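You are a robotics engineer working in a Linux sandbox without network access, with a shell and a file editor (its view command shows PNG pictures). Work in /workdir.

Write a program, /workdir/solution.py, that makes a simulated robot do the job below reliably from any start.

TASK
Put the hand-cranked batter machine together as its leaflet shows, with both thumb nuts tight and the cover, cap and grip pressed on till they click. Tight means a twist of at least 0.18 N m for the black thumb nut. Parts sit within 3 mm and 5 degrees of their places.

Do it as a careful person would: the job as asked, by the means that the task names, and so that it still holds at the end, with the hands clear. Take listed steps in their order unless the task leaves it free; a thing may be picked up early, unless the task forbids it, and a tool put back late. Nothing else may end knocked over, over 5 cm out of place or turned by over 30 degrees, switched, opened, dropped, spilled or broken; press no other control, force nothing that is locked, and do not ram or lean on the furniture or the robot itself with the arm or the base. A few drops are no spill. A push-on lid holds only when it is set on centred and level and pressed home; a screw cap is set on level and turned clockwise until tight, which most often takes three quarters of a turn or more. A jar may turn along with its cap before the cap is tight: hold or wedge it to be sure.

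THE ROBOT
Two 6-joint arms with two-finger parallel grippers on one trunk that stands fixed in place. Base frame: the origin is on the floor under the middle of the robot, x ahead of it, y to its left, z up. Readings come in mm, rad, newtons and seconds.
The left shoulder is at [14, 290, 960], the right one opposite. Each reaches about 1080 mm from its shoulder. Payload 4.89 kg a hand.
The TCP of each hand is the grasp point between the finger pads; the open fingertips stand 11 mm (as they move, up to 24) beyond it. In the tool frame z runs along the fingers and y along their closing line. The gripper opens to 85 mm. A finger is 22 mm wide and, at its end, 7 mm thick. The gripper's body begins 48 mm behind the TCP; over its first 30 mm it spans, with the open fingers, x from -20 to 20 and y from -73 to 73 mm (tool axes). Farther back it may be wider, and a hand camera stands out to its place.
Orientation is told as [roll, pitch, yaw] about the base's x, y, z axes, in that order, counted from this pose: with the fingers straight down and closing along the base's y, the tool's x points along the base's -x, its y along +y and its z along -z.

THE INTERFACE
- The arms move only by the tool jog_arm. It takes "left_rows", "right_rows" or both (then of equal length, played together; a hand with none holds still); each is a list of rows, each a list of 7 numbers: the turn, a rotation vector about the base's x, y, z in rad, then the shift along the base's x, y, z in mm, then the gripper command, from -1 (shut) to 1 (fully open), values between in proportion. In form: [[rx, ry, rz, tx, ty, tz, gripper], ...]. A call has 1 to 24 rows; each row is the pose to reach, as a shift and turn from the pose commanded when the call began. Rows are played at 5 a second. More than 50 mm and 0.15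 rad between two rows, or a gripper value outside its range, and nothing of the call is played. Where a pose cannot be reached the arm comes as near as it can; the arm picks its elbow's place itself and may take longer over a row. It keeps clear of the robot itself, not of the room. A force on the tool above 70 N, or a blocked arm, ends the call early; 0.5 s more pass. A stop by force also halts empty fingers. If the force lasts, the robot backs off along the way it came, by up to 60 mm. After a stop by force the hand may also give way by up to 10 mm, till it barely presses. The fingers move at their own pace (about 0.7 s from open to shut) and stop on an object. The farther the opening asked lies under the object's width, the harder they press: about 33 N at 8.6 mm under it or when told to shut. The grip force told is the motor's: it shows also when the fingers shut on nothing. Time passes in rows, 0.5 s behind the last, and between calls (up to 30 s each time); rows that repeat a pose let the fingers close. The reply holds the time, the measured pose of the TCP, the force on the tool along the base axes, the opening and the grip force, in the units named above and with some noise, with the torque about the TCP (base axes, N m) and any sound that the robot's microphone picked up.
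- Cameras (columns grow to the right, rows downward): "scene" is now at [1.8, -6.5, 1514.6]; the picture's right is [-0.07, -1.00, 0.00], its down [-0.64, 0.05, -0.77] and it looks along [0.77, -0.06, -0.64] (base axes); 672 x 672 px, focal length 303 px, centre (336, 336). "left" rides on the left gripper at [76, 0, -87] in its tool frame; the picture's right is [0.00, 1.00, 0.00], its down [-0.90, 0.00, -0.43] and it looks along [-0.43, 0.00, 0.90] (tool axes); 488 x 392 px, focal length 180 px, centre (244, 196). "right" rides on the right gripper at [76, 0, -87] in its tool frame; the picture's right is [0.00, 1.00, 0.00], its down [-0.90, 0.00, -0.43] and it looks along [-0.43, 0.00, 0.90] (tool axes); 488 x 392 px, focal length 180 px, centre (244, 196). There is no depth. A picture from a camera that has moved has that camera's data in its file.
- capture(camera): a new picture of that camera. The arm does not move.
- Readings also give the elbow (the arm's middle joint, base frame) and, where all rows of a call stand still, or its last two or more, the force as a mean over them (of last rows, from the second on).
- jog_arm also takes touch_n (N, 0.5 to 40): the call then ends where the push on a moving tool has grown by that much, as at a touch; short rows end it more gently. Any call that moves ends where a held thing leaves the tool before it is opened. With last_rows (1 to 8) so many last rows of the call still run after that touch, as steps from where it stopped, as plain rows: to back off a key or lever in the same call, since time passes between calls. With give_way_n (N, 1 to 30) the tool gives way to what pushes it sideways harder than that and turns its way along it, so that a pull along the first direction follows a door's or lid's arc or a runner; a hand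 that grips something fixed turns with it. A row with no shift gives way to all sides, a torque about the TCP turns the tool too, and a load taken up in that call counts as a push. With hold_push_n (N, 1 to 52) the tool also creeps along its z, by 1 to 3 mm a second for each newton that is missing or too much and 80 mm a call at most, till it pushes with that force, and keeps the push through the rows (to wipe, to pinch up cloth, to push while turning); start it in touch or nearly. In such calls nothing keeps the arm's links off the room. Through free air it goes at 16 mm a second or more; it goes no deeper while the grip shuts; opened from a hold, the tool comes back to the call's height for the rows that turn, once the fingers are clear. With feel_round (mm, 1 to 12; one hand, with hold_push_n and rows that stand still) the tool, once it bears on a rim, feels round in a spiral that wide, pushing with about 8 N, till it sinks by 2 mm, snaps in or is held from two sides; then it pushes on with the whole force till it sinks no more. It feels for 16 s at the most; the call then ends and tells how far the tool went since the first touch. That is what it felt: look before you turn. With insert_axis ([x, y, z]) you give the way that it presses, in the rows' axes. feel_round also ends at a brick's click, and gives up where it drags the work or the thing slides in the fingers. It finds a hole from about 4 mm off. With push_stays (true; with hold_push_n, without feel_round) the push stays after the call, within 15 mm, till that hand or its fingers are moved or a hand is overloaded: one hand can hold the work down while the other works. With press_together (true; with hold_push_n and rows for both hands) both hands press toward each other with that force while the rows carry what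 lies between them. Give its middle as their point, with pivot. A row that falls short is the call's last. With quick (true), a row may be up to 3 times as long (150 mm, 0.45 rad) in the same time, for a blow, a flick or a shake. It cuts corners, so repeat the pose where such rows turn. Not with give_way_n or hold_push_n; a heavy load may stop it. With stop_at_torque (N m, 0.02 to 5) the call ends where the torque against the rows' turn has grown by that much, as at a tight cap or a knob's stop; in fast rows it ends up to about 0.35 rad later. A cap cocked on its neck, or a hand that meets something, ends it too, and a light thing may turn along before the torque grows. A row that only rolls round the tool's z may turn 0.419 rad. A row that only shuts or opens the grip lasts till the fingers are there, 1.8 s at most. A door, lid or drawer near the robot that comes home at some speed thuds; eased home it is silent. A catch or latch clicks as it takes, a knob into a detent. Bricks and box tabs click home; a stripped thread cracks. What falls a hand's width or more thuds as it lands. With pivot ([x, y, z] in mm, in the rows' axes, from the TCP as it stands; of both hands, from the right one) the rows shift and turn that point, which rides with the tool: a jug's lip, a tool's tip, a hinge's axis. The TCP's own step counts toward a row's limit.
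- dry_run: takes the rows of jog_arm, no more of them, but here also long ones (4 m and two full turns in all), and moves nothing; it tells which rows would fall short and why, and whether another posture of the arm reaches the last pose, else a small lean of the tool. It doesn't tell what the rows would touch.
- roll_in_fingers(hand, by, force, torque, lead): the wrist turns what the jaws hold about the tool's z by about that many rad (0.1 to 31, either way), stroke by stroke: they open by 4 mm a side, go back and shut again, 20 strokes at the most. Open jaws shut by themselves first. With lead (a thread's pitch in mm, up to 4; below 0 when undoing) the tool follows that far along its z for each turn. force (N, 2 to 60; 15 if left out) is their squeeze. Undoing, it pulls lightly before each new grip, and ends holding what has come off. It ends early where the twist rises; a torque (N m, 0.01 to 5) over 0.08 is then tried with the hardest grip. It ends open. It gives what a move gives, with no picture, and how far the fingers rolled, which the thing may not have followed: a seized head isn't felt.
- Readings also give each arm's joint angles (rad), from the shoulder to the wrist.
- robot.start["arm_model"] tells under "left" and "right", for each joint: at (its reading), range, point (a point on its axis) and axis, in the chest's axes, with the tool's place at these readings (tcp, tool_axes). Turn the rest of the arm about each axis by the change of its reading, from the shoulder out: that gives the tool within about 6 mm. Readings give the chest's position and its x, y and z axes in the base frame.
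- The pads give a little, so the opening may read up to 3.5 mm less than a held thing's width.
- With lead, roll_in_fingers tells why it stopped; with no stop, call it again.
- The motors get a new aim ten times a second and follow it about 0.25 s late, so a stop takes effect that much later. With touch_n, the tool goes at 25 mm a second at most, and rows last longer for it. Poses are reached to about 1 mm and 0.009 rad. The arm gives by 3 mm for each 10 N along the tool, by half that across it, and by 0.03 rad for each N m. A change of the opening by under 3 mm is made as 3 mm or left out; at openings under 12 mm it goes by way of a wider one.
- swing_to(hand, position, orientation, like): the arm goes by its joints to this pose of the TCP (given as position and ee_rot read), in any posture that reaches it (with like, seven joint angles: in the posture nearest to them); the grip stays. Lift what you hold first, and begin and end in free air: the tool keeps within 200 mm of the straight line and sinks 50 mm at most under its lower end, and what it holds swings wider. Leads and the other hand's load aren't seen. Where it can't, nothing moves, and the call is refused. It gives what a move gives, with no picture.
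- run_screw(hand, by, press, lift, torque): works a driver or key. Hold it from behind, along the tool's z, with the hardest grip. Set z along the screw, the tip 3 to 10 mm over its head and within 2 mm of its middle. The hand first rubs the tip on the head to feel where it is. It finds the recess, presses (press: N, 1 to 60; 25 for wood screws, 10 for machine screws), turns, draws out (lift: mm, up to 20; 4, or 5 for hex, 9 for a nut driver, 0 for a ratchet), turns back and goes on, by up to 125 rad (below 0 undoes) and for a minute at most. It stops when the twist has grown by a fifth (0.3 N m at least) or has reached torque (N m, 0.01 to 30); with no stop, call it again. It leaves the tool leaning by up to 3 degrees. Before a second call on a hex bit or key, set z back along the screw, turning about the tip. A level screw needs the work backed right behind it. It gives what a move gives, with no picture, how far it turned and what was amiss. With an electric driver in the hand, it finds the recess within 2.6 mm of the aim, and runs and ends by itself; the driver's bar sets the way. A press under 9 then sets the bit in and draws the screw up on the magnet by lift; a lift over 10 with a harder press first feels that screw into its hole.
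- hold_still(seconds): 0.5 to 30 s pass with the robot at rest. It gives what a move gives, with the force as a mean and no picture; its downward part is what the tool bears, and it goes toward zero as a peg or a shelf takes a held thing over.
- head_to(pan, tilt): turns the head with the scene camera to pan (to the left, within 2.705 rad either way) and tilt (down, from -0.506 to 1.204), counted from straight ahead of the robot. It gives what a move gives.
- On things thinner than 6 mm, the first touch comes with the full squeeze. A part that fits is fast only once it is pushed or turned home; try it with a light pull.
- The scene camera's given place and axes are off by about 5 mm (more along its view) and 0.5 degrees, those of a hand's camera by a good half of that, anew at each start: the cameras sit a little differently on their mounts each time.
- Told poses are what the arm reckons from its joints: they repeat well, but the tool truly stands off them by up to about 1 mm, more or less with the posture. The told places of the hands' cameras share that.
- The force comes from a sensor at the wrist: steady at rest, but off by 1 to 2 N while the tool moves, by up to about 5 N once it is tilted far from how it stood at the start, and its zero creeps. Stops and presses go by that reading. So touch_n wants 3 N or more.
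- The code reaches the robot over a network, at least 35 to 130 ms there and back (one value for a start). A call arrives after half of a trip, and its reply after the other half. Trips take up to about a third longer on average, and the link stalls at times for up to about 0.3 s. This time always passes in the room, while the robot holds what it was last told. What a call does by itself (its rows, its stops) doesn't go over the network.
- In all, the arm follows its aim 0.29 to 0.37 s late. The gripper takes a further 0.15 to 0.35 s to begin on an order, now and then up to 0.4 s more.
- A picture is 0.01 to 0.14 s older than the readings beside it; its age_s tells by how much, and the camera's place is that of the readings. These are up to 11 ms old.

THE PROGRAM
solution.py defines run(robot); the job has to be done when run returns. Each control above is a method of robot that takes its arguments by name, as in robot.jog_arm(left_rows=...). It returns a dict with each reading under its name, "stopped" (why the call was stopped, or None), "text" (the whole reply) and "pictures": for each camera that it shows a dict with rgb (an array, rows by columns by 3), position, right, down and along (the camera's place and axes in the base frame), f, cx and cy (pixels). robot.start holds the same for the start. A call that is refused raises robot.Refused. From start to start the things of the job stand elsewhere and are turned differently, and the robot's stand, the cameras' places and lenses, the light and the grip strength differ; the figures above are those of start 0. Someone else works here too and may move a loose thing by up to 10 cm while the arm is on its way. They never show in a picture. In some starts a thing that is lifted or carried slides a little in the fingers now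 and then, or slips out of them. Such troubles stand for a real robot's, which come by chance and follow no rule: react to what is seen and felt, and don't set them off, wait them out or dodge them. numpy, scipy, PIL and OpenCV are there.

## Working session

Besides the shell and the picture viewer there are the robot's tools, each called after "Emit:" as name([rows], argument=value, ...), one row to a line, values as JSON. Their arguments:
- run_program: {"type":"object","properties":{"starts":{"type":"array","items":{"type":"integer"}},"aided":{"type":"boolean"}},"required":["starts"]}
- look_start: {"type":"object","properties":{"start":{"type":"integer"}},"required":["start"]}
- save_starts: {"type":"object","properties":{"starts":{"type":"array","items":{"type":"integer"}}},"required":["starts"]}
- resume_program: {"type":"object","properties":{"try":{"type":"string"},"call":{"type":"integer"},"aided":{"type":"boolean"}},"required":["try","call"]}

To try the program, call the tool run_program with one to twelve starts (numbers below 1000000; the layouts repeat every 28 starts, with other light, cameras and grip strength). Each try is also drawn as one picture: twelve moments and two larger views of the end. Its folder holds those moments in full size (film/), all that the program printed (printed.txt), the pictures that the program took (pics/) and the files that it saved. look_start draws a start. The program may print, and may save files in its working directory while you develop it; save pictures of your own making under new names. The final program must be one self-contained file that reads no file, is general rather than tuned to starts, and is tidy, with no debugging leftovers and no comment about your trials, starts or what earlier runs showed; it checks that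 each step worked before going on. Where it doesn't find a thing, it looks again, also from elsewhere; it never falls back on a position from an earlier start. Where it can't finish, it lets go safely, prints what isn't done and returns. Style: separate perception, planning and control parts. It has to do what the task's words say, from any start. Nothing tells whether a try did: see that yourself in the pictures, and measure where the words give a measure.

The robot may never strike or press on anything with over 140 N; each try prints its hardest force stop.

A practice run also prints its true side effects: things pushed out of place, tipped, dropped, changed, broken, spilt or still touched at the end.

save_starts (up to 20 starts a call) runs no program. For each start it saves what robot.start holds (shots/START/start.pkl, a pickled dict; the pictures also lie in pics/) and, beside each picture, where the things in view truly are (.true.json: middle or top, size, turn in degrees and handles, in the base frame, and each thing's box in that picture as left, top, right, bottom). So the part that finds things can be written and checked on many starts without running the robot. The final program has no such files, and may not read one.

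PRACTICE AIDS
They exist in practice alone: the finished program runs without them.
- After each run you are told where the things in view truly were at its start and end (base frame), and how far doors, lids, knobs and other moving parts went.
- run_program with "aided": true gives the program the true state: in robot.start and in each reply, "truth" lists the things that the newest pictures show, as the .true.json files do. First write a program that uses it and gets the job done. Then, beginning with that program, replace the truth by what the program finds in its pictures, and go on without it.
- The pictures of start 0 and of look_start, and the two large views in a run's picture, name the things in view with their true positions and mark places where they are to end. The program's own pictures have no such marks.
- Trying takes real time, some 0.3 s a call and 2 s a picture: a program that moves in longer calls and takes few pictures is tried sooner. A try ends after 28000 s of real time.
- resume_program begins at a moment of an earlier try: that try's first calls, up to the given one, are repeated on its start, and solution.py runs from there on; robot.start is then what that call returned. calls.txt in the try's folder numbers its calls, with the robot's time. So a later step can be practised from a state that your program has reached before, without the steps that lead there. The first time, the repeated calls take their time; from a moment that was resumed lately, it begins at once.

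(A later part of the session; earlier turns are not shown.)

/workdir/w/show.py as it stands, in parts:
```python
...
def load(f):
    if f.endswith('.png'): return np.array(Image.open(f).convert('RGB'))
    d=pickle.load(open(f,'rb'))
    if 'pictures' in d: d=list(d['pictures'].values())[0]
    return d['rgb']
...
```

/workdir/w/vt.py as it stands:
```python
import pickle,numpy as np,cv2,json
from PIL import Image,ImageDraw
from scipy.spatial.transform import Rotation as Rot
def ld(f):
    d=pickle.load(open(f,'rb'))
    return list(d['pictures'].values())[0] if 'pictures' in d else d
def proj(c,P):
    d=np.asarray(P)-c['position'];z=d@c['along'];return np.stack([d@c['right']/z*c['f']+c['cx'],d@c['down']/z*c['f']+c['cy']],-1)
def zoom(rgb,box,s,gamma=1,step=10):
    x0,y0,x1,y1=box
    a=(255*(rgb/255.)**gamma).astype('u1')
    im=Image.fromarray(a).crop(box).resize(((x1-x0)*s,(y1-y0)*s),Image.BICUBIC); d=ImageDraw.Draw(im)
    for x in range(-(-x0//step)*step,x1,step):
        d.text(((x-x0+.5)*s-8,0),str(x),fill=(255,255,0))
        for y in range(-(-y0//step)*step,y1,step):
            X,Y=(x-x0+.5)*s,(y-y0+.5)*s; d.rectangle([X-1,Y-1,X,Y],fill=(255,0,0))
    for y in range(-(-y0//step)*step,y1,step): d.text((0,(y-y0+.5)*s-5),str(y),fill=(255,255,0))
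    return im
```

```bash
cd /workdir; cat > w/sil.py <<'EOF'
import sys; sys.path.insert(0,'w')
from vt import *
from scipy import ndimage as ndi
import glob
a=np.radians(25.49)
RN=np.array([[0,1,0],[-np.cos(a),0,-np.sin(a)],[-np.sin(a),0,np.cos(a)]]).T   # columns right, down, along in the tool frame
CN=np.array([76.2,0,-86.2])
def pr(P,q):
    R=Rot.from_rotvec(q[3:6]).as_matrix()@RN; d=(P-CN-q[:3])@R
    return d[...,:2]/d[...,2:]*180+[243.5,195.5]
def back(uv,axis,val):
    d=RN@np.array([(uv[0]-243.5)/180,(uv[1]-195.5)/180,1]); return CN+d*(val-CN[axis])/d[axis]
# edges of the finger on the picture's left (px in the 4x zoom), light side on the left of the direction of travel
z=lambda x,y:np.array([x/4-.5-.9,y/4+200-.5])
SEG=[(z(5,574),z(165,402),0,13.5),(z(345,353),z(405,337),0,7.5),(z(506,272),z(580,170),0,7.5),(z(638,127),z(655,103),0,11),(z(665,98),z(700,98),0,9),
 (z(711,108),z(723,168),1,-42.5),(z(720,212),z(639,392),1,-42.5),(z(599,430),z(662,596),0,-19.5),
 (z(800,492),z(880,492),2,-48),(z(893,494),z(970,519),2,-48),(z(419,545),z(448,755),0,19.5),(z(281,760),z(392,545),0,-13.5)]
P=np.array([[back(s[0],s[2],s[3]),back(s[1],s[2],s[3])] for s in SEG])
def samples(P):
    out=[];idx=[]
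    for sg in (1,-1):
        for i,(A,B) in enumerate(P):
            A=A*[1,sg,1];B=B*[1,sg,1]
            if sg<0:A,B=B,A
            for t in np.linspace(.05,.95,10): out.append([A+(B-A)*t,B-A]);idx.append(i)
    o=np.array(out);return o[:,0],o[:,1],np.array(idx)
def measure(g,X,T,q,rng):
    u=pr(X,q);t=pr(X+T*.01,q)-u;t/=np.linalg.norm(t,axis=1)[:,None];n=np.c_[t[:,1],-t[:,0]]
    s=np.arange(-rng-1,rng+1.01,.25)
    prof=0
    for k in(-.7,0,.7):
        pts=u[:,None]+n[:,None]*s[None,:,None]+k*t[:,None]
        prof=prof+ndi.map_coordinates(g,[pts[...,1],pts[...,0]],order=1,mode='nearest')/3
    d=ndi.gaussian_filter1d(prof,2.8,axis=1,order=1)*4
    j=np.argmax(d[:,4:-4],1)+4;i=np.arange(len(j));a,b,c=d[i,j-1],d[i,j],d[i,j+1]
    off=s[j]+.25*np.clip(.5*(a-c)/np.minimum(a-2*b+c,-1e-9),-1,1)
    return u+n*off[:,None],n,b
from scipy.optimize import least_squares
def fit(rgb,P):
    g=rgb.astype('f').max(2);X,T,idx=samples(P);q=np.zeros(7)
    for rng in(14,8,4,2,2):
        m,n,b=measure(g,X,T,q,rng);w=np.clip(b/20,0,1)
        f=lambda q:np.r_[w*(((pr(X,q)-m)*n).sum(1)+q[6]),q[:3]/30,q[3:6]*10]
        q=least_squares(f,q,loss='cauchy',f_scale=rng/8,x_scale=[1,1,1,.01,.01,.01,1]).x
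    return q,m,n,w,f(q)[:len(w)]
if __name__=='__main__':
    np.set_printoptions(precision=2,suppress=True,linewidth=150)
    print(P.reshape(-1,6))
    ims=[]
    for s in range(48):
        d=pickle.load(open(f'shots/{s}/start.pkl','rb'))
        ims+=[d['pictures'][h]['rgb'] for h in('left','right')]
    for it in range(3):
        F=[fit(i,P) for i in ims];Q=np.array([f[0] for f in F])
        sc=np.array([1,1,1,57.3,57.3,57.3,1])
        print('mean',Q.mean(0)*sc,'sd',Q.std(0)*sc,'res',np.median(np.abs([f[4] for f in F])))
        M=np.array([f[1] for f in F]);N=np.array([f[2] for f in F]);W=np.array([f[3] for f in F])
        P0=P.copy();K=len(F)
        def res(v):
            Pn=v[:P.size].reshape(P.shape);Q=v[P.size:].reshape(-1,7);X,_,_=samples(Pn)
            Rm=Rot.from_rotvec(Q[:,3:6]/57.3).as_matrix()@RN;d=np.einsum('kni,kij->knj',X[None]-CN-Q[:,None,:3],Rm)
            u=d[...,:2]/d[...,2:]*180+[243.5,195.5]
            return np.r_[(W*(((u-M)*N).sum(2)+Q[:,6:])).ravel(),(Q*[.06,.06,.06,.5,.5,.5,.5]).ravel(),(Pn-P0).ravel()*.03,(Pn[5:7,:,1].ravel()+42.5)*3]
        v=np.r_[P.ravel(),(Q*sc).ravel()]
        for k in range(3):
            r=res(v);w=np.ones_like(r);w[:W.size]=1/np.sqrt(1+(r[:W.size]/.25)**2)
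            J=np.array([((res(v+1e-4*e)-r)/1e-4*w).astype('f') for e in np.eye(len(v))]).astype('d');v=v-np.linalg.solve(J@J.T,J@(r*w))
        P=v[:P.size].reshape(P.shape);print(P.reshape(-1,6))
    np.save('w/sil.npy',P)
    print(np.corrcoef(Q.T))
EOF
time python3 w/sil.py
```

```text
[[ 13.5  -72.54 -56.73  13.5  -74.33 -43.31]
 [  7.5  -67.81 -33.72   7.5  -62.81 -31.76]
 [  7.5  -57.1  -22.79   7.5  -57.46  -4.25]
 [ 11.   -50.74   1.2   11.   -50.72   7.35]
 [  9.   -51.22  11.62   9.   -45.52  11.62]
 [  9.46 -42.5    8.19  -2.63 -42.5    8.33]
 [ -8.22 -42.5    4.14  -8.42 -42.5  -27.01]
 [-19.5  -51.12 -24.68 -19.5  -35.25 -43.3 ]
 [  8.14 -15.91 -48.     8.14  -8.82 -48.  ]
 [  7.85  -7.69 -48.     4.04  -0.87 -48.  ]
 [ 19.5  -38.94 -57.82  19.5  -29.97 -68.27]
 [-13.5  -62.02 -58.15 -13.5  -64.57 -41.31]]
mean [ 1.97  0.27 -2.89  0.06  0.31  0.05  0.07] sd [2.33 1.93 3.24 0.2  0.2  0.21 0.11] res 0.10938963100947204
[[ 11.9  -71.79 -54.57  11.84 -73.5  -41.52]
 [  7.18 -66.49 -33.1    7.23 -63.67 -32.18]
 [  7.03 -55.68 -21.23   7.16 -55.46  -3.71]
 [ 10.66 -49.1   -2.82  10.55 -49.19  -0.62]
 [ 11.24 -35.96   7.27  11.15 -34.13   7.1 ]
 [  6.72 -42.49  11.14  -6.72 -42.48  11.14]
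 [-10.8  -42.51  11.41 -10.91 -42.52 -19.7 ]
 [  5.81 -33.   -44.09   5.05 -20.06 -59.23]
 [ 10.37 -14.78 -48.16  10.28  -9.5  -48.11]
 [  9.83  -6.52 -48.25   9.08   1.54 -50.06]
 [ 27.76 -48.72 -41.22  25.37 -41.7  -49.93]
 [-13.27 -59.48 -56.95 -12.48 -61.   -41.33]]
mean [-0.2   0.28 -0.15  0.04  0.01  0.06 -0.04] sd [2.7  2.03 2.84 0.42 0.9  0.46 0.32] res 0.08561866012584046
[[ 11.84 -71.84 -55.46  11.89 -73.21 -44.06]
 [  7.4  -72.92 -35.41   7.48 -69.84 -34.41]
 [  7.16 -55.61 -23.32   7.22 -55.43  -6.42]
 [  9.42 -51.9    8.69   9.49 -51.36   4.53]
 [ 13.06 -35.33   4.57   7.37 -32.49  12.1 ]
 [ 13.11 -42.5   11.18   1.62 -42.47  11.1 ]
 [-10.62 -42.51   5.03 -10.8  -42.5  -21.08]
 [ 14.65 -28.16 -49.84  12.59 -21.71 -57.3 ]
 [ 10.7  -16.29 -48.23  10.39  -8.95 -48.06]
 [ 11.48 -17.63 -45.97  10.7    1.89 -50.77]
 [ 37.41 -57.17 -29.18  16.07 -52.35 -39.1 ]
 [ -9.78 -57.43 -55.12 -13.71 -60.91 -46.44]]
mean [-0.01  0.03  0.09 -0.03 -0.1  -0.02  0.05] sd [2.5  2.34 2.92 0.56 0.49 0.59 0.19] res 0.08578084968848457
[[ 10.96 -73.04 -53.82  10.95 -75.17 -37.07]
 [ 10.27 -85.01 -44.04  12.16 -73.71 -39.27]
 [  6.12 -56.53 -20.03   6.63 -56.    -1.08]
 [  5.68 -53.99   5.3    6.47 -53.23   1.01]
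 [ 19.46 -52.66  -2.45  11.7  -50.39   8.59]
 [ 14.29 -42.48  10.45 -10.31 -42.45  11.36]
 [-10.63 -42.51   6.84 -10.78 -42.54 -23.55]
 [ 19.17 -34.52 -42.53  19.88 -29.78 -48.08]
 [ 11.07 -10.09 -48.37  11.04  -4.67 -48.34]
 [ 10.34 -20.33 -44.81  11.77  -2.91 -49.95]
 [ 36.34 -55.33 -31.51  13.54 -51.19 -40.99]
 [-10.64 -58.14 -53.01 -13.36 -60.25 -50.43]]
[[ 1.    0.19 -0.57  0.13 -0.31  0.13  0.16]
 [ 0.19  1.    0.05  0.63 -0.21  0.63 -0.04]
 [-0.57  0.05  1.    0.1  -0.13  0.1   0.19]
 [ 0.13  0.63  0.1   1.   -0.23  0.9   0.01]
 [-0.31 -0.21 -0.13 -0.23  1.   -0.32 -0.77]
 [ 0.13  0.63  0.1   0.9  -0.32  1.    0.05]
 [ 0.16 -0.04  0.19  0.01 -0.77  0.05  1.  ]]
real	0m34.426s
user	0m34.390s
sys	0m1.880s
```

```bash
cd /workdir; cat > w/sil2.py <<'EOF'
import sys; sys.path.insert(0,'w')
from sil import *
np.set_printoptions(precision=2,suppress=True,linewidth=150)
ims=[]
for s in range(48):
    d=pickle.load(open(f'shots/{s}/start.pkl','rb'))
    ims+=[d['pictures'][h]['rgb'] for h in('left','right')]
P=P-[1.97,0,-2.89]; P[5:7,:,1]=-42.5
UV=pr(P,np.zeros(7));t=UV[:,1]-UV[:,0];t/=np.linalg.norm(t,axis=1)[:,None];NN=np.c_[t[:,1],-t[:,0]]
AX=[s[2] for s in SEG]
def mk(m): return np.array([[back(UV[i,k]+NN[i]*m[i,k],AX[i],m[i,2]) for k in(0,1)] for i in range(len(AX))])
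m=np.array([[0,0,P[i,0,AX[i]]] for i in range(len(AX))]);m0=m.copy()
sc=np.array([1,1,1,57.3,57.3,57.3,1])
for it in range(3):
    P=mk(m)
    F=[fit(i,P) for i in ims];Q=np.array([f[0] for f in F])
    print('mean',Q.mean(0)*sc,'sd',Q.std(0)*sc,'res',np.median(np.abs([f[4] for f in F])))
    M=np.array([f[1] for f in F]);N=np.array([f[2] for f in F]);W=np.array([f[3] for f in F])
    def res(v):
        mm=v[:m.size].reshape(m.shape);Pn=mk(mm);Q=v[m.size:].reshape(-1,7);X,_,_=samples(Pn)
        Rm=Rot.from_rotvec(Q[:,3:6]/57.3).as_matrix()@RN;d=(X[None]-CN-Q[:,None,:3])@Rm
        u=d[...,:2]/d[...,2:]*180+[243.5,195.5]
        return np.r_[(W*(((u-M)*N).sum(2)+Q[:,6:])).ravel(),(Q*[.06,.06,.06,1,1,1,1]).ravel(),(mm-m0).ravel()*.03,(mm[5:7,2]+42.5)*10,
           10*(Pn[5,0,2]-Pn[5,1,2]),10*(Pn[6,0,0]-Pn[6,1,0]),10*(Pn[2,0,1]-Pn[2,1,1])]
    v=np.r_[m.ravel(),(Q*sc).ravel()]
    for k in range(4):
        r=res(v);w=np.ones_like(r);w[:W.size]=1/np.sqrt(1+(r[:W.size]/.25)**2)
        J=np.array([((res(v+1e-4*e)-r)/1e-4*w).astype('f') for e in np.eye(len(v))]).astype('d');v=v-np.linalg.solve(J@J.T,J@(r*w))
    m=v[:m.size].reshape(m.shape)
P=mk(m);print(P.reshape(-1,6));np.save('w/sil.npy',P)
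F=[fit(i,P) for i in ims];Q=np.array([f[0] for f in F])
print('mean',Q.mean(0)*sc,'sd',Q.std(0)*sc,(Q[:,:3]@RN).std(0),np.abs(Q*sc).max(0)); print(np.corrcoef(Q.T))
R=np.array([f[4] for f in F]).reshape(len(F),24,10);print(np.median(np.abs(np.median(R,2)),0));print(np.median(np.median(R,2),0))
print(Q[:2]*sc)
for n in 'lf00 lf01 lf10 crank0 bridge0 bridge2 bowl0 lf02 lf03 lg0 sg0 nut0 beat0 beat5 stand0'.split(): print(n,fit(ld(f'runs/004_start0/{n}.pkl')['rgb'],P)[0]*sc)
EOF
time python3 w/sil2.py
```

```text
mean [-0.1   0.29 -0.26  0.07  0.4   0.06  0.05] sd [2.53 2.26 3.15 0.67 0.71 0.39 0.18] res 0.109343273650299
mean [-0.28  0.09 -0.23 -0.    0.01  0.   -0.04] sd [2.51 1.82 3.1  0.3  0.72 0.25 0.21] res 0.0803043847397861
mean [-0.    0.18 -0.26  0.04  0.06  0.02 -0.01] sd [2.56 2.19 2.94 0.7  0.75 0.43 0.16] res 0.07590106462497123
[[ 11.5  -72.02 -54.05  11.5  -73.7  -40.73]
 [  6.89 -65.46 -32.95   6.89 -60.52 -31.15]
 [  6.57 -55.78 -21.16   6.57 -55.69  -3.27]
 [  9.89 -49.41   2.41   9.89 -49.36   8.43]
 [  8.67 -49.29  10.27   8.67 -43.71   9.98]
 [  7.59 -42.5   10.92  -4.39 -42.5   10.93]
 [-11.14 -42.5    7.81 -11.15 -42.5  -23.72]
 [ 16.21 -31.28 -46.58  16.21 -21.49 -58.01]
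 [ 10.17 -14.79 -48.44  10.16  -8.2  -48.44]
 [ 11.78  -7.26 -49.47   8.7   -1.03 -49.47]
 [ 26.66 -33.53 -59.92  26.66 -25.76 -68.69]
 [-11.63 -58.05 -56.94 -11.63 -59.94 -41.08]]
mean [-0.48  0.05 -0.35 -0.01  0.01 -0.01 -0.03] sd [2.51 1.77 3.06 0.3  0.71 0.28 0.22] [1.77 1.98 3.43] [8.83 5.79 9.62 2.49 6.69 2.23 1.96]
[[ 1.    0.23 -0.49  0.27 -0.29  0.21  0.19]
 [ 0.23  1.    0.08  0.19 -0.32  0.18  0.21]
 [-0.49  0.08  1.    0.31 -0.3   0.28  0.37]
 [ 0.27  0.19  0.31  1.   -0.81  0.65  0.77]
 [-0.29 -0.32 -0.3  -0.81  1.   -0.77 -0.86]
 [ 0.21  0.18  0.28  0.65 -0.77  1.    0.69]
 [ 0.19  0.21  0.37  0.77 -0.86  0.69  1.  ]]
[0.03 0.04 0.03 0.06 0.07 0.03 0.04 0.06 0.08 0.04 0.04 0.03 0.02 0.04 0.04 0.06 0.09 0.03 0.04 0.05 0.09 0.05 0.04 0.01]
[ 0.02 -0.01 -0.02  0.    0.01  0.    0.03 -0.01  0.03  0.    0.    0.   -0.    0.01 -0.   -0.03  0.   -0.01 -0.03 -0.01 -0.03 -0.01  0.   -0.  ]
[[ 0.54 -1.32  2.44  0.08  0.12  0.24  0.11]
 [-2.3  -0.36  2.64 -0.02 -0.41  0.05  0.11]]
lf00 [ 0.6  -1.31  2.47  0.08  0.07  0.26  0.02]
lf01 [ 0.59 -1.3   2.46  0.08  0.09  0.26  0.03]
lf10 [ 0.58 -1.29  2.43  0.1   0.12  0.27  0.05]
crank0 [ 0.53 -1.5   2.46  0.03  0.1   0.2   0.09]
bridge0 [ 0.64 -1.27  2.51  0.1   0.03  0.28  0.11]
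bridge2 [ 0.57 -1.4   2.47  0.08  0.07  0.22  0.07]
bowl0 [ 0.59 -1.36  2.45  0.07  0.09  0.24  0.07]
lf02 [-2.26 -0.29  2.63  0.01 -0.42  0.07  0.04]
lf03 [-2.27 -0.31  2.63  0.   -0.42  0.06  0.06]
lg0 [-2.35 -0.29  2.57 -0.   -0.35  0.08  0.09]
sg0 [-2.33 -0.32  2.58 -0.   -0.36  0.06  0.11]
nut0 [-2.35 -0.33  2.58 -0.01 -0.36  0.06  0.1 ]
beat0 [-2.34 -0.32  2.6   0.01 -0.37  0.05  0.12]
beat5 [-2.34 -0.31  2.55 -0.01 -0.33  0.07  0.09]
stand0 [-2.34 -0.33  2.59  0.01 -0.36  0.05  0.11]
real	0m29.373s
user	0m30.260s
sys	0m1.406s
```

```bash
cd /workdir; python3 - <<'EOF'
s=open('w/sil2.py').read()
s=s.replace("W=np.array([f[3] for f in F])\n","W=np.array([f[3] for f in F]);bad=np.array([np.median(np.abs(f[4]))>.2 or np.abs(f[0][3:6]).max()>.02 for f in F]);W[bad]=0;Q[bad]=0;print('bad',np.nonzero(bad)[0])\n")
s=s.replace("m0=m.copy()","m[7,2]=m[10,2]=19.5;m0=m.copy()").replace("for k in range(4):","for k in range(6):")
s=s.replace("10*(Pn[2,0,1]-Pn[2,1,1])]","10*(Pn[2,0,1]-Pn[2,1,1]),3*(mm[8,2]-mm[9,2])]")
open('w/sil2.py','w').write(s)
s=open('w/sil.py').read()
s=s.replace("    for rng in(14,8,4,2,2):","""    G=np.stack(np.meshgrid(*[np.arange(-9,9.1,1.5)]*3),-1).reshape(-1,1,3)
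    u=pr(X,q);t=pr(X+T*.01,q)-u;t/=np.linalg.norm(t,axis=1)[:,None];n=np.c_[t[:,1],-t[:,0]]
    U=pr(X-G,q);at=lambda p:ndi.map_coordinates(g,[p[...,1],p[...,0]],order=1,mode='nearest')
    q[:3]=G[np.argmax(np.clip(at(U+3*n)-at(U-3*n),0,60).sum(1)),0]
    for rng in(4,2,2):""")
open('w/sil.py','w').write(s)
EOF
time python3 w/sil2.py
```

```text
mean [-0.03  0.19 -0.06  0.04  0.35  0.03  0.1 ] sd [2.31 2.48 3.27 0.36 0.21 0.38 0.11] res 0.11700185493281212
bad []
mean [-0.48  0.16 -1.02  0.02  0.02  0.02 -0.02] sd [2.36 1.68 3.   0.18 0.18 0.18 0.1 ] res 0.08163818076020599
bad []
mean [ 0.08  0.14  0.09  0.02 -0.01  0.01 -0.01] sd [2.37 1.68 3.01 0.16 0.17 0.17 0.1 ] res 0.07374838119761831
bad []
[[ 11.94 -72.01 -54.07  11.94 -73.69 -40.79]
 [  7.28 -65.75 -32.58   7.28 -60.81 -30.78]
 [  7.14 -55.73 -21.45   7.14 -55.65  -3.65]
 [ 10.73 -49.18   1.59  10.73 -49.15   7.57]
 [ 11.02 -48.     8.02  11.02 -42.56   7.72]
 [  7.36 -42.5   11.3   -4.66 -42.5   11.31]
 [-10.64 -42.5    7.39 -10.67 -42.5  -23.98]
 [ 16.75 -30.78 -46.82  16.75 -21.06 -58.17]
 [ 10.74 -14.79 -48.14  10.73  -8.21 -48.14]
 [ 11.57  -7.14 -48.77   8.46  -0.84 -48.77]
 [ 22.69 -36.43 -57.86  22.69 -27.84 -67.28]
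 [-12.14 -58.65 -56.7  -12.14 -60.56 -40.72]]
mean [ 0.02  0.15  0.1   0.02  0.01  0.01 -0.02] sd [2.37 1.67 3.   0.17 0.17 0.17 0.1 ] [1.67 1.62 3.46] [5.67 4.64 7.45 0.46 0.65 0.57 0.21]
[[ 1.    0.12 -0.65 -0.03  0.11 -0.12 -0.24]
 [ 0.12  1.    0.01 -0.17 -0.   -0.14 -0.21]
 [-0.65  0.01  1.    0.12 -0.02  0.1   0.2 ]
 [-0.03 -0.17  0.12  1.   -0.03 -0.02  0.09]
 [ 0.11 -0.   -0.02 -0.03  1.    0.04 -0.03]
 [-0.12 -0.14  0.1  -0.02  0.04  1.   -0.06]
 [-0.24 -0.21  0.2   0.09 -0.03 -0.06  1.  ]]
[0.03 0.04 0.04 0.06 0.07 0.03 0.05 0.04 0.09 0.05 0.05 0.02 0.03 0.03 0.04 0.07 0.11 0.03 0.03 0.04 0.09 0.06 0.04 0.02]
[ 0.02 -0.01 -0.02  0.    0.01  0.    0.04 -0.01  0.02  0.    0.03  0.   -0.    0.01 -0.   -0.04  0.01 -0.01 -0.03 -0.01 -0.04 -0.    0.02  0.  ]
[[ 0.99 -1.41  2.74  0.06  0.17  0.21  0.11]
 [-1.86 -0.33  2.94 -0.01 -0.36  0.06  0.11]]
lf00 [ 1.07 -1.41  2.8   0.05  0.1   0.23  0.02]
lf01 [ 1.04 -1.44  2.78  0.05  0.12  0.22  0.02]
lf10 [ 1.04 -1.38  2.76  0.06  0.14  0.24  0.04]
crank0 [ 1.01 -1.52  2.78  0.02  0.13  0.2   0.09]
bridge0 [ 1.07 -1.39  2.78  0.06  0.11  0.24  0.12]
bridge2 [ 1.01 -1.48  2.78  0.06  0.12  0.2   0.07]
bowl0 [ 1.05 -1.4   2.77  0.06  0.12  0.23  0.08]
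lf02 [-1.83 -0.28  2.92  0.01 -0.36  0.07  0.04]
lf03 [-1.84 -0.3   2.91  0.   -0.34  0.07  0.06]
lg0 [-1.92 -0.28  2.84 -0.   -0.28  0.08  0.09]
sg0 [-1.9  -0.3   2.85  0.01 -0.28  0.07  0.12]
nut0 [-1.93 -0.32  2.86 -0.   -0.28  0.06  0.11]
beat0 [-1.9  -0.3   2.87  0.02 -0.3   0.06  0.12]
beat5 [-1.91 -0.3   2.83 -0.   -0.26  0.07  0.09]
stand0 [-1.92 -0.31  2.86  0.01 -0.29  0.06  0.11]
real	0m53.288s
user	0m54.060s
sys	0m2.895s
```

```bash
cd /workdir; cat >> w/vt.py <<'EOF'
def fixcam(c,q):
    from sil import RN
    Rc=np.c_[c['right'],c['down'],c['along']];Rt=Rc@RN.T
    R=Rt@Rot.from_rotvec(np.radians(q[3:6])).as_matrix()@RN
    return dict(c,position=c['position']+Rt@q[:3],right=R[:,0],down=R[:,1],along=R[:,2],cx=c['cx']-.5,cy=c['cy']-.5)
def rect(c,o,ex,ey,hx,hy,s,step=5,gamma=.8,label=''):
    X,Y=np.meshgrid((np.arange(2*hx*s)+.5)/s-hx,hy-(np.arange(2*hy*s)+.5)/s)
    u=proj(c,np.array(o)+X[...,None]*np.array(ex)+Y[...,None]*np.array(ey)).astype('f')
    im=Image.fromarray((255*(cv2.remap(c['rgb'],u[...,0],u[...,1],cv2.INTER_CUBIC)/255.)**gamma).astype('u1'));d=ImageDraw.Draw(im)
    for x in range(-(hx//step)*step,hx+1,step):
        d.text(((x+hx)*s-6,0),str(x),fill=(255,255,0))
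        for y in range(-(hy//step)*step,hy+1,step):
            a,b=(x+hx)*s,(hy-y)*s;d.rectangle([a-1,b-1,a,b],fill=(0,255,255))
    for y in range(-(hy//step)*step,hy+1,step): d.text((0,(hy-y)*s-5),str(y),fill=(255,255,0))
    d.text((25,14),label,fill=(255,0,0));return im
def top(c,x,y,z,yaw,hx,hy,s,**k):
    a=np.radians(yaw);return rect(c,[x,y,z],[np.cos(a),np.sin(a),0],[-np.sin(a),np.cos(a),0],hx,hy,s,**k)
def side(c,x,y,z,hx,hy,s,**k):
    d=np.array([x,y])-c['position'][:2];d/=np.linalg.norm(d);return rect(c,[x,y,z],[d[1],-d[0],0],[0,0,1],hx,hy,s,**k)
def tile(ims,cols,out='w/a.png'):
    rows=[ims[i:i+cols] for i in range(0,len(ims),cols)]
    M=Image.new('RGB',(max(sum(i.width for i in r) for r in rows),sum(max(i.height for i in r) for r in rows)));y=0
    for r in rows:
        x=0
        for i in r: M.paste(i,(x,y));x+=i.width
        y+=max(i.height for i in r)
    M.save(out)
EOF
cat > w/t4.py <<'EOF'
import sys; sys.path.insert(0,'w')
from vt import *
L=lambda n:fixcam(ld(f'runs/004_start0/{n}.pkl'),np.array([1.04,-1.42,2.78,.05,.12,.22]))
R=lambda n:fixcam(ld(f'runs/004_start0/{n}.pkl'),np.array([-1.9,-.3,2.86,0,-.29,.06]))
tile([top(R('lg0'),645,-322,752,-113,32,32,8,label='lg z12'),top(R('lg0'),645,-322,779,-113,16,16,16,step=2,label='lg z39'),top(R('sg0'),679,-235,752,-64,20,20,12,label='sg'),
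 top(L('crank0'),658,107,750,-77,42,20,10),top(R('beat5'),917,-322,867,-112,12,12,16,step=2),top(R('beat5'),917,-322,844,-112,24,32,6),
 top(R('cover0'),758,-367,767.5,-90,68,40,6,step=10),top(R('nut0'),670,-82,755,-91,18,18,10),top(R('post0'),801,-135,868,-87,14,14,14,step=2)],3)
tile([top(L('bridge4'),933,213,762,-92,126,44,7,step=10),top(R('stand0'),796,-32,754,-87,130,72,6,step=10)],1,'w/b.png')
EOF
python3 w/t4.py
```

```text
(no output)
```

View /workdir/w/a.png

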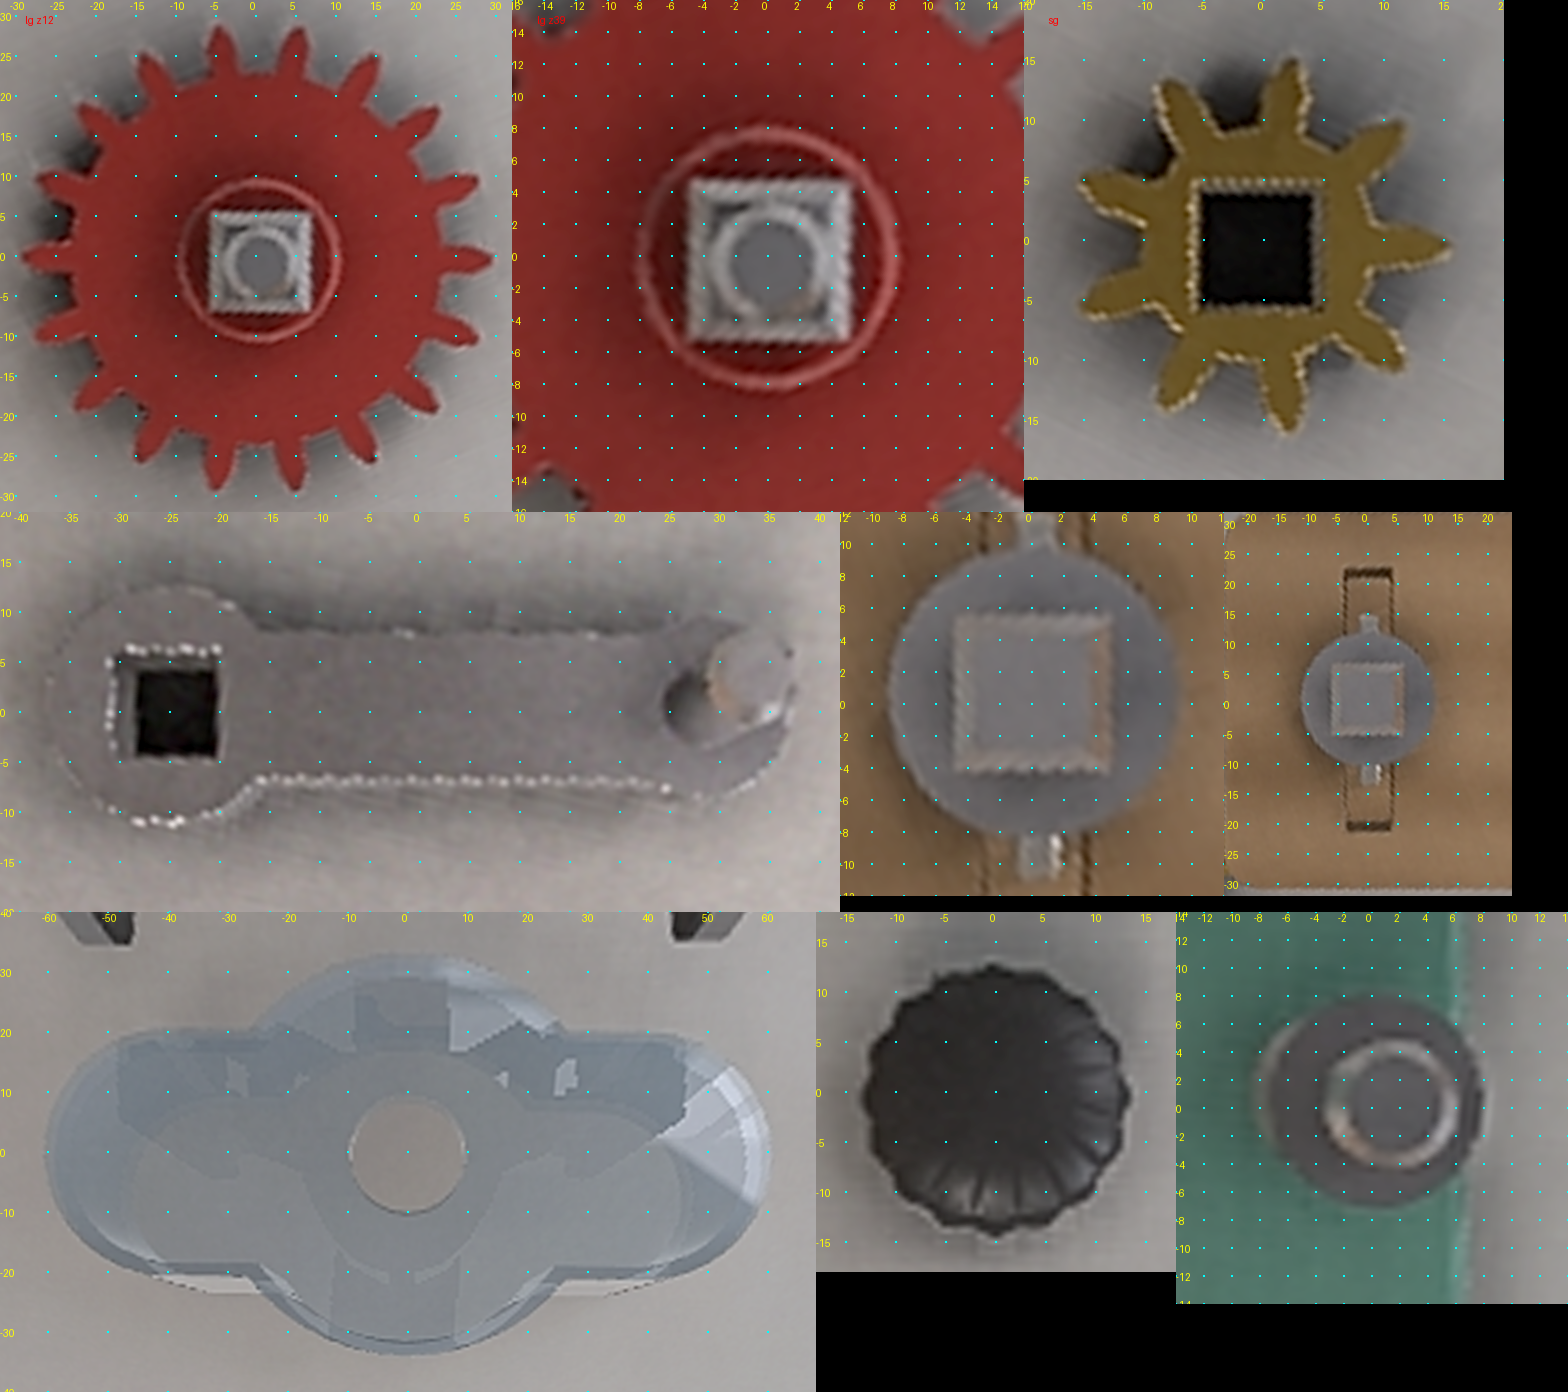

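View /workdir/w/b.png

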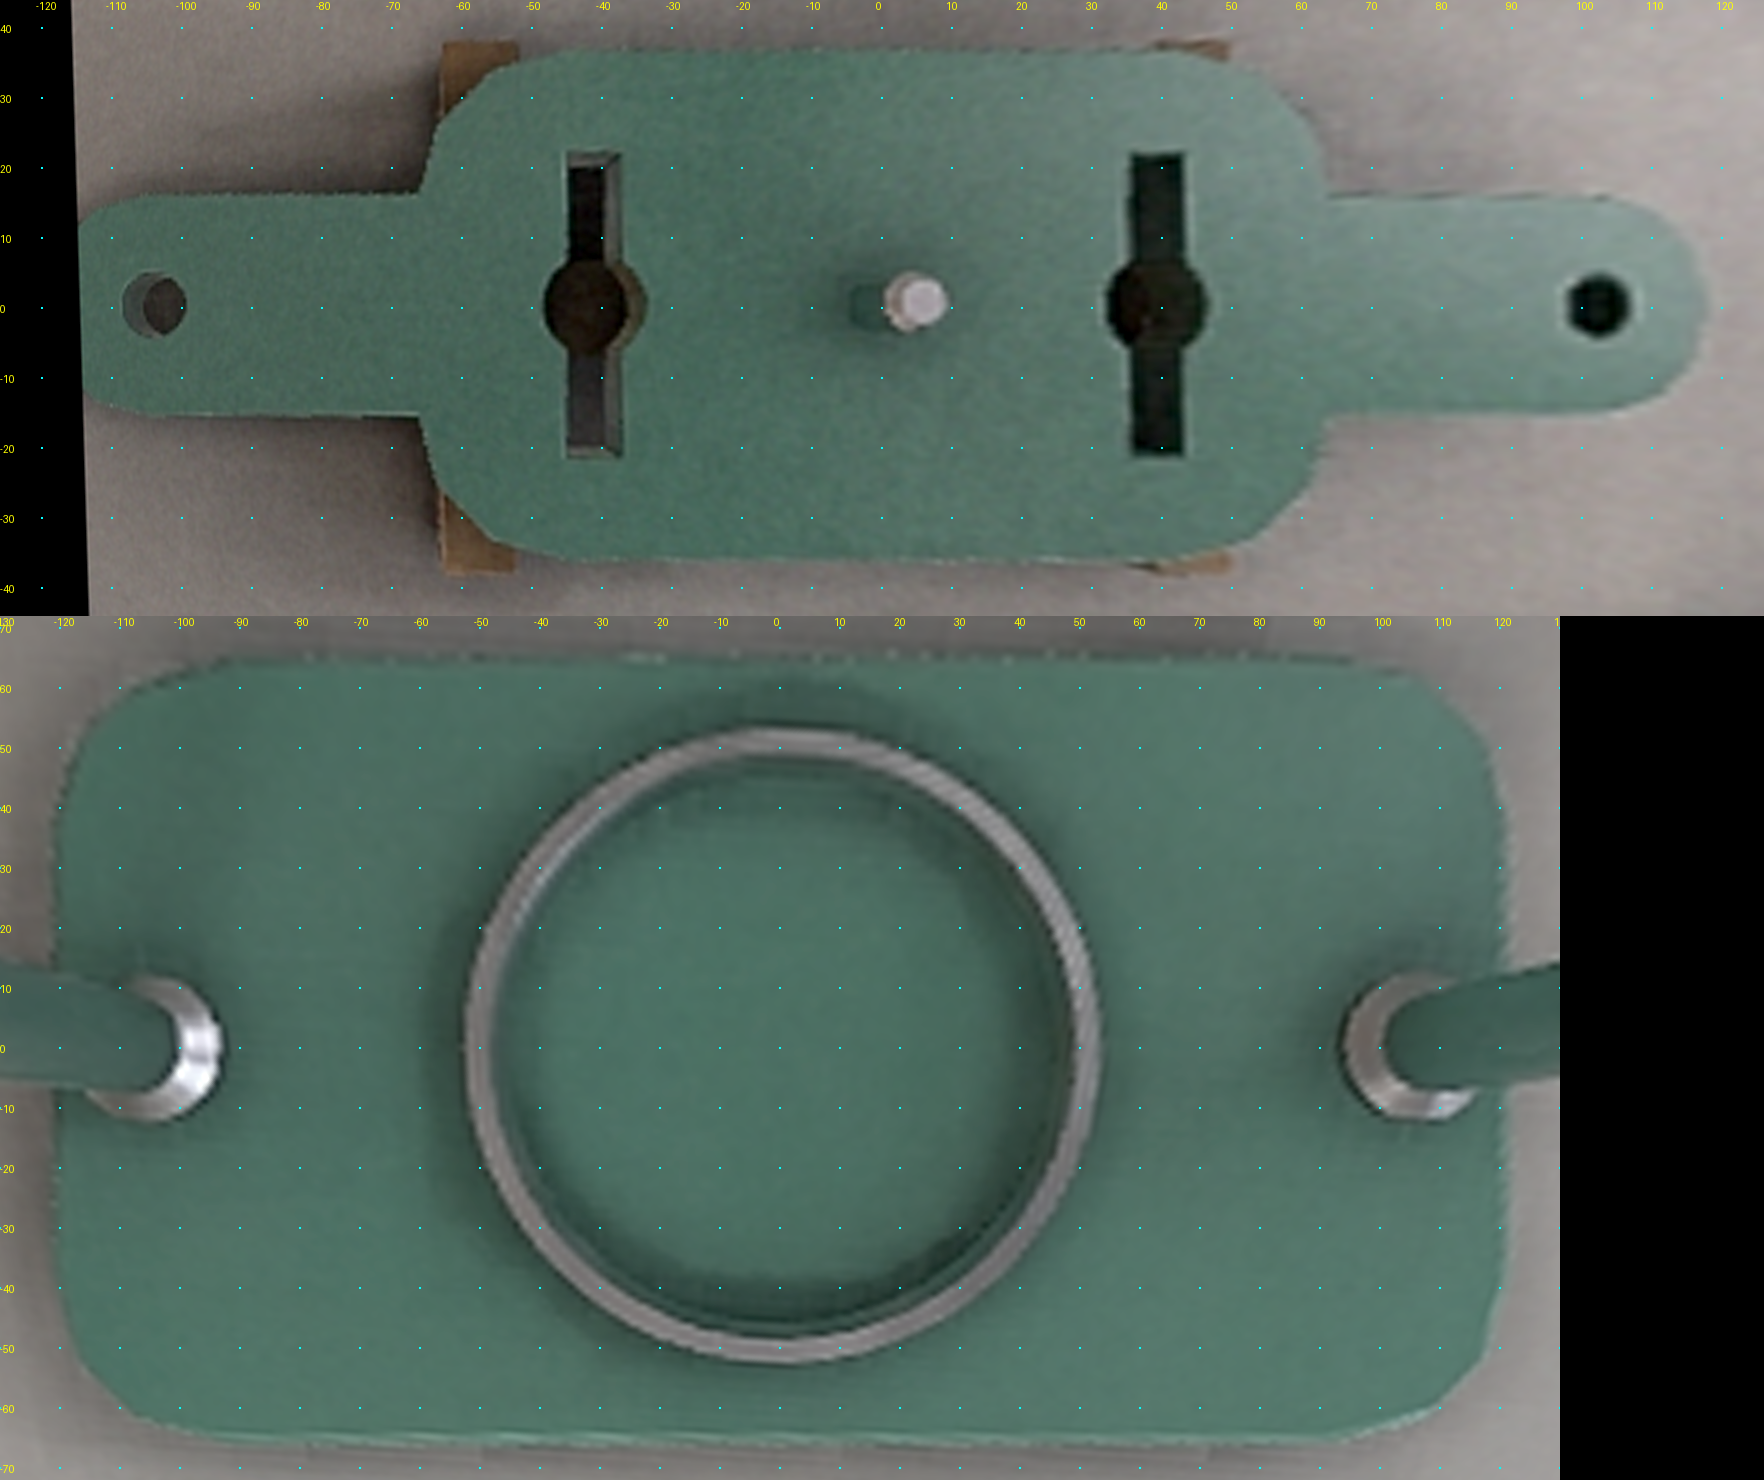

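```bash
cd /workdir; cat > w/t4.py <<'EOF'
import sys; sys.path.insert(0,'w')
from vt import *
L=lambda n:fixcam(ld(f'runs/004_start0/{n}.pkl'),np.array([1.04,-1.42,2.78,.05,.12,.22]))
R=lambda n:fixcam(ld(f'runs/004_start0/{n}.pkl'),np.array([-1.9,-.3,2.86,0,-.29,.06]))
tile([side(R('sg1'),645,-322,765,32,35,7,label='lg 765'),side(R('beatside1'),917.3,-322.2,810,16,65,6,label='beater 810'),side(R('post1'),801.4,-135.9,870,14,24,12,step=2,label='post 870'),
side(R('lg1'),658,-161,760,20,28,9,label='grip 760'),side(L('crank2'),649,5,750,20,24,8,label='nut 750'),side(R('nut1'),664.5,78.7,755,20,24,8,label='crankpin 755'),
top(R('beat0'),895,-254,752,-87,20,20,8),top(R('beatside1'),902,-359.5,844,-112,75,45,4,step=10),side(R('beatside0'),902,-359.5,800,80,70,3,step=10),
top(R('beat0'),902,-359.5,844,-112,75,45,5,step=10),top(L('bowl0'),708,271,831,-90,90,90,3,step=10),side(R('stand0'),708,271,790,90,70,3,step=10),],4)
EOF
python3 w/t4.py
```

```text
(no output)
```

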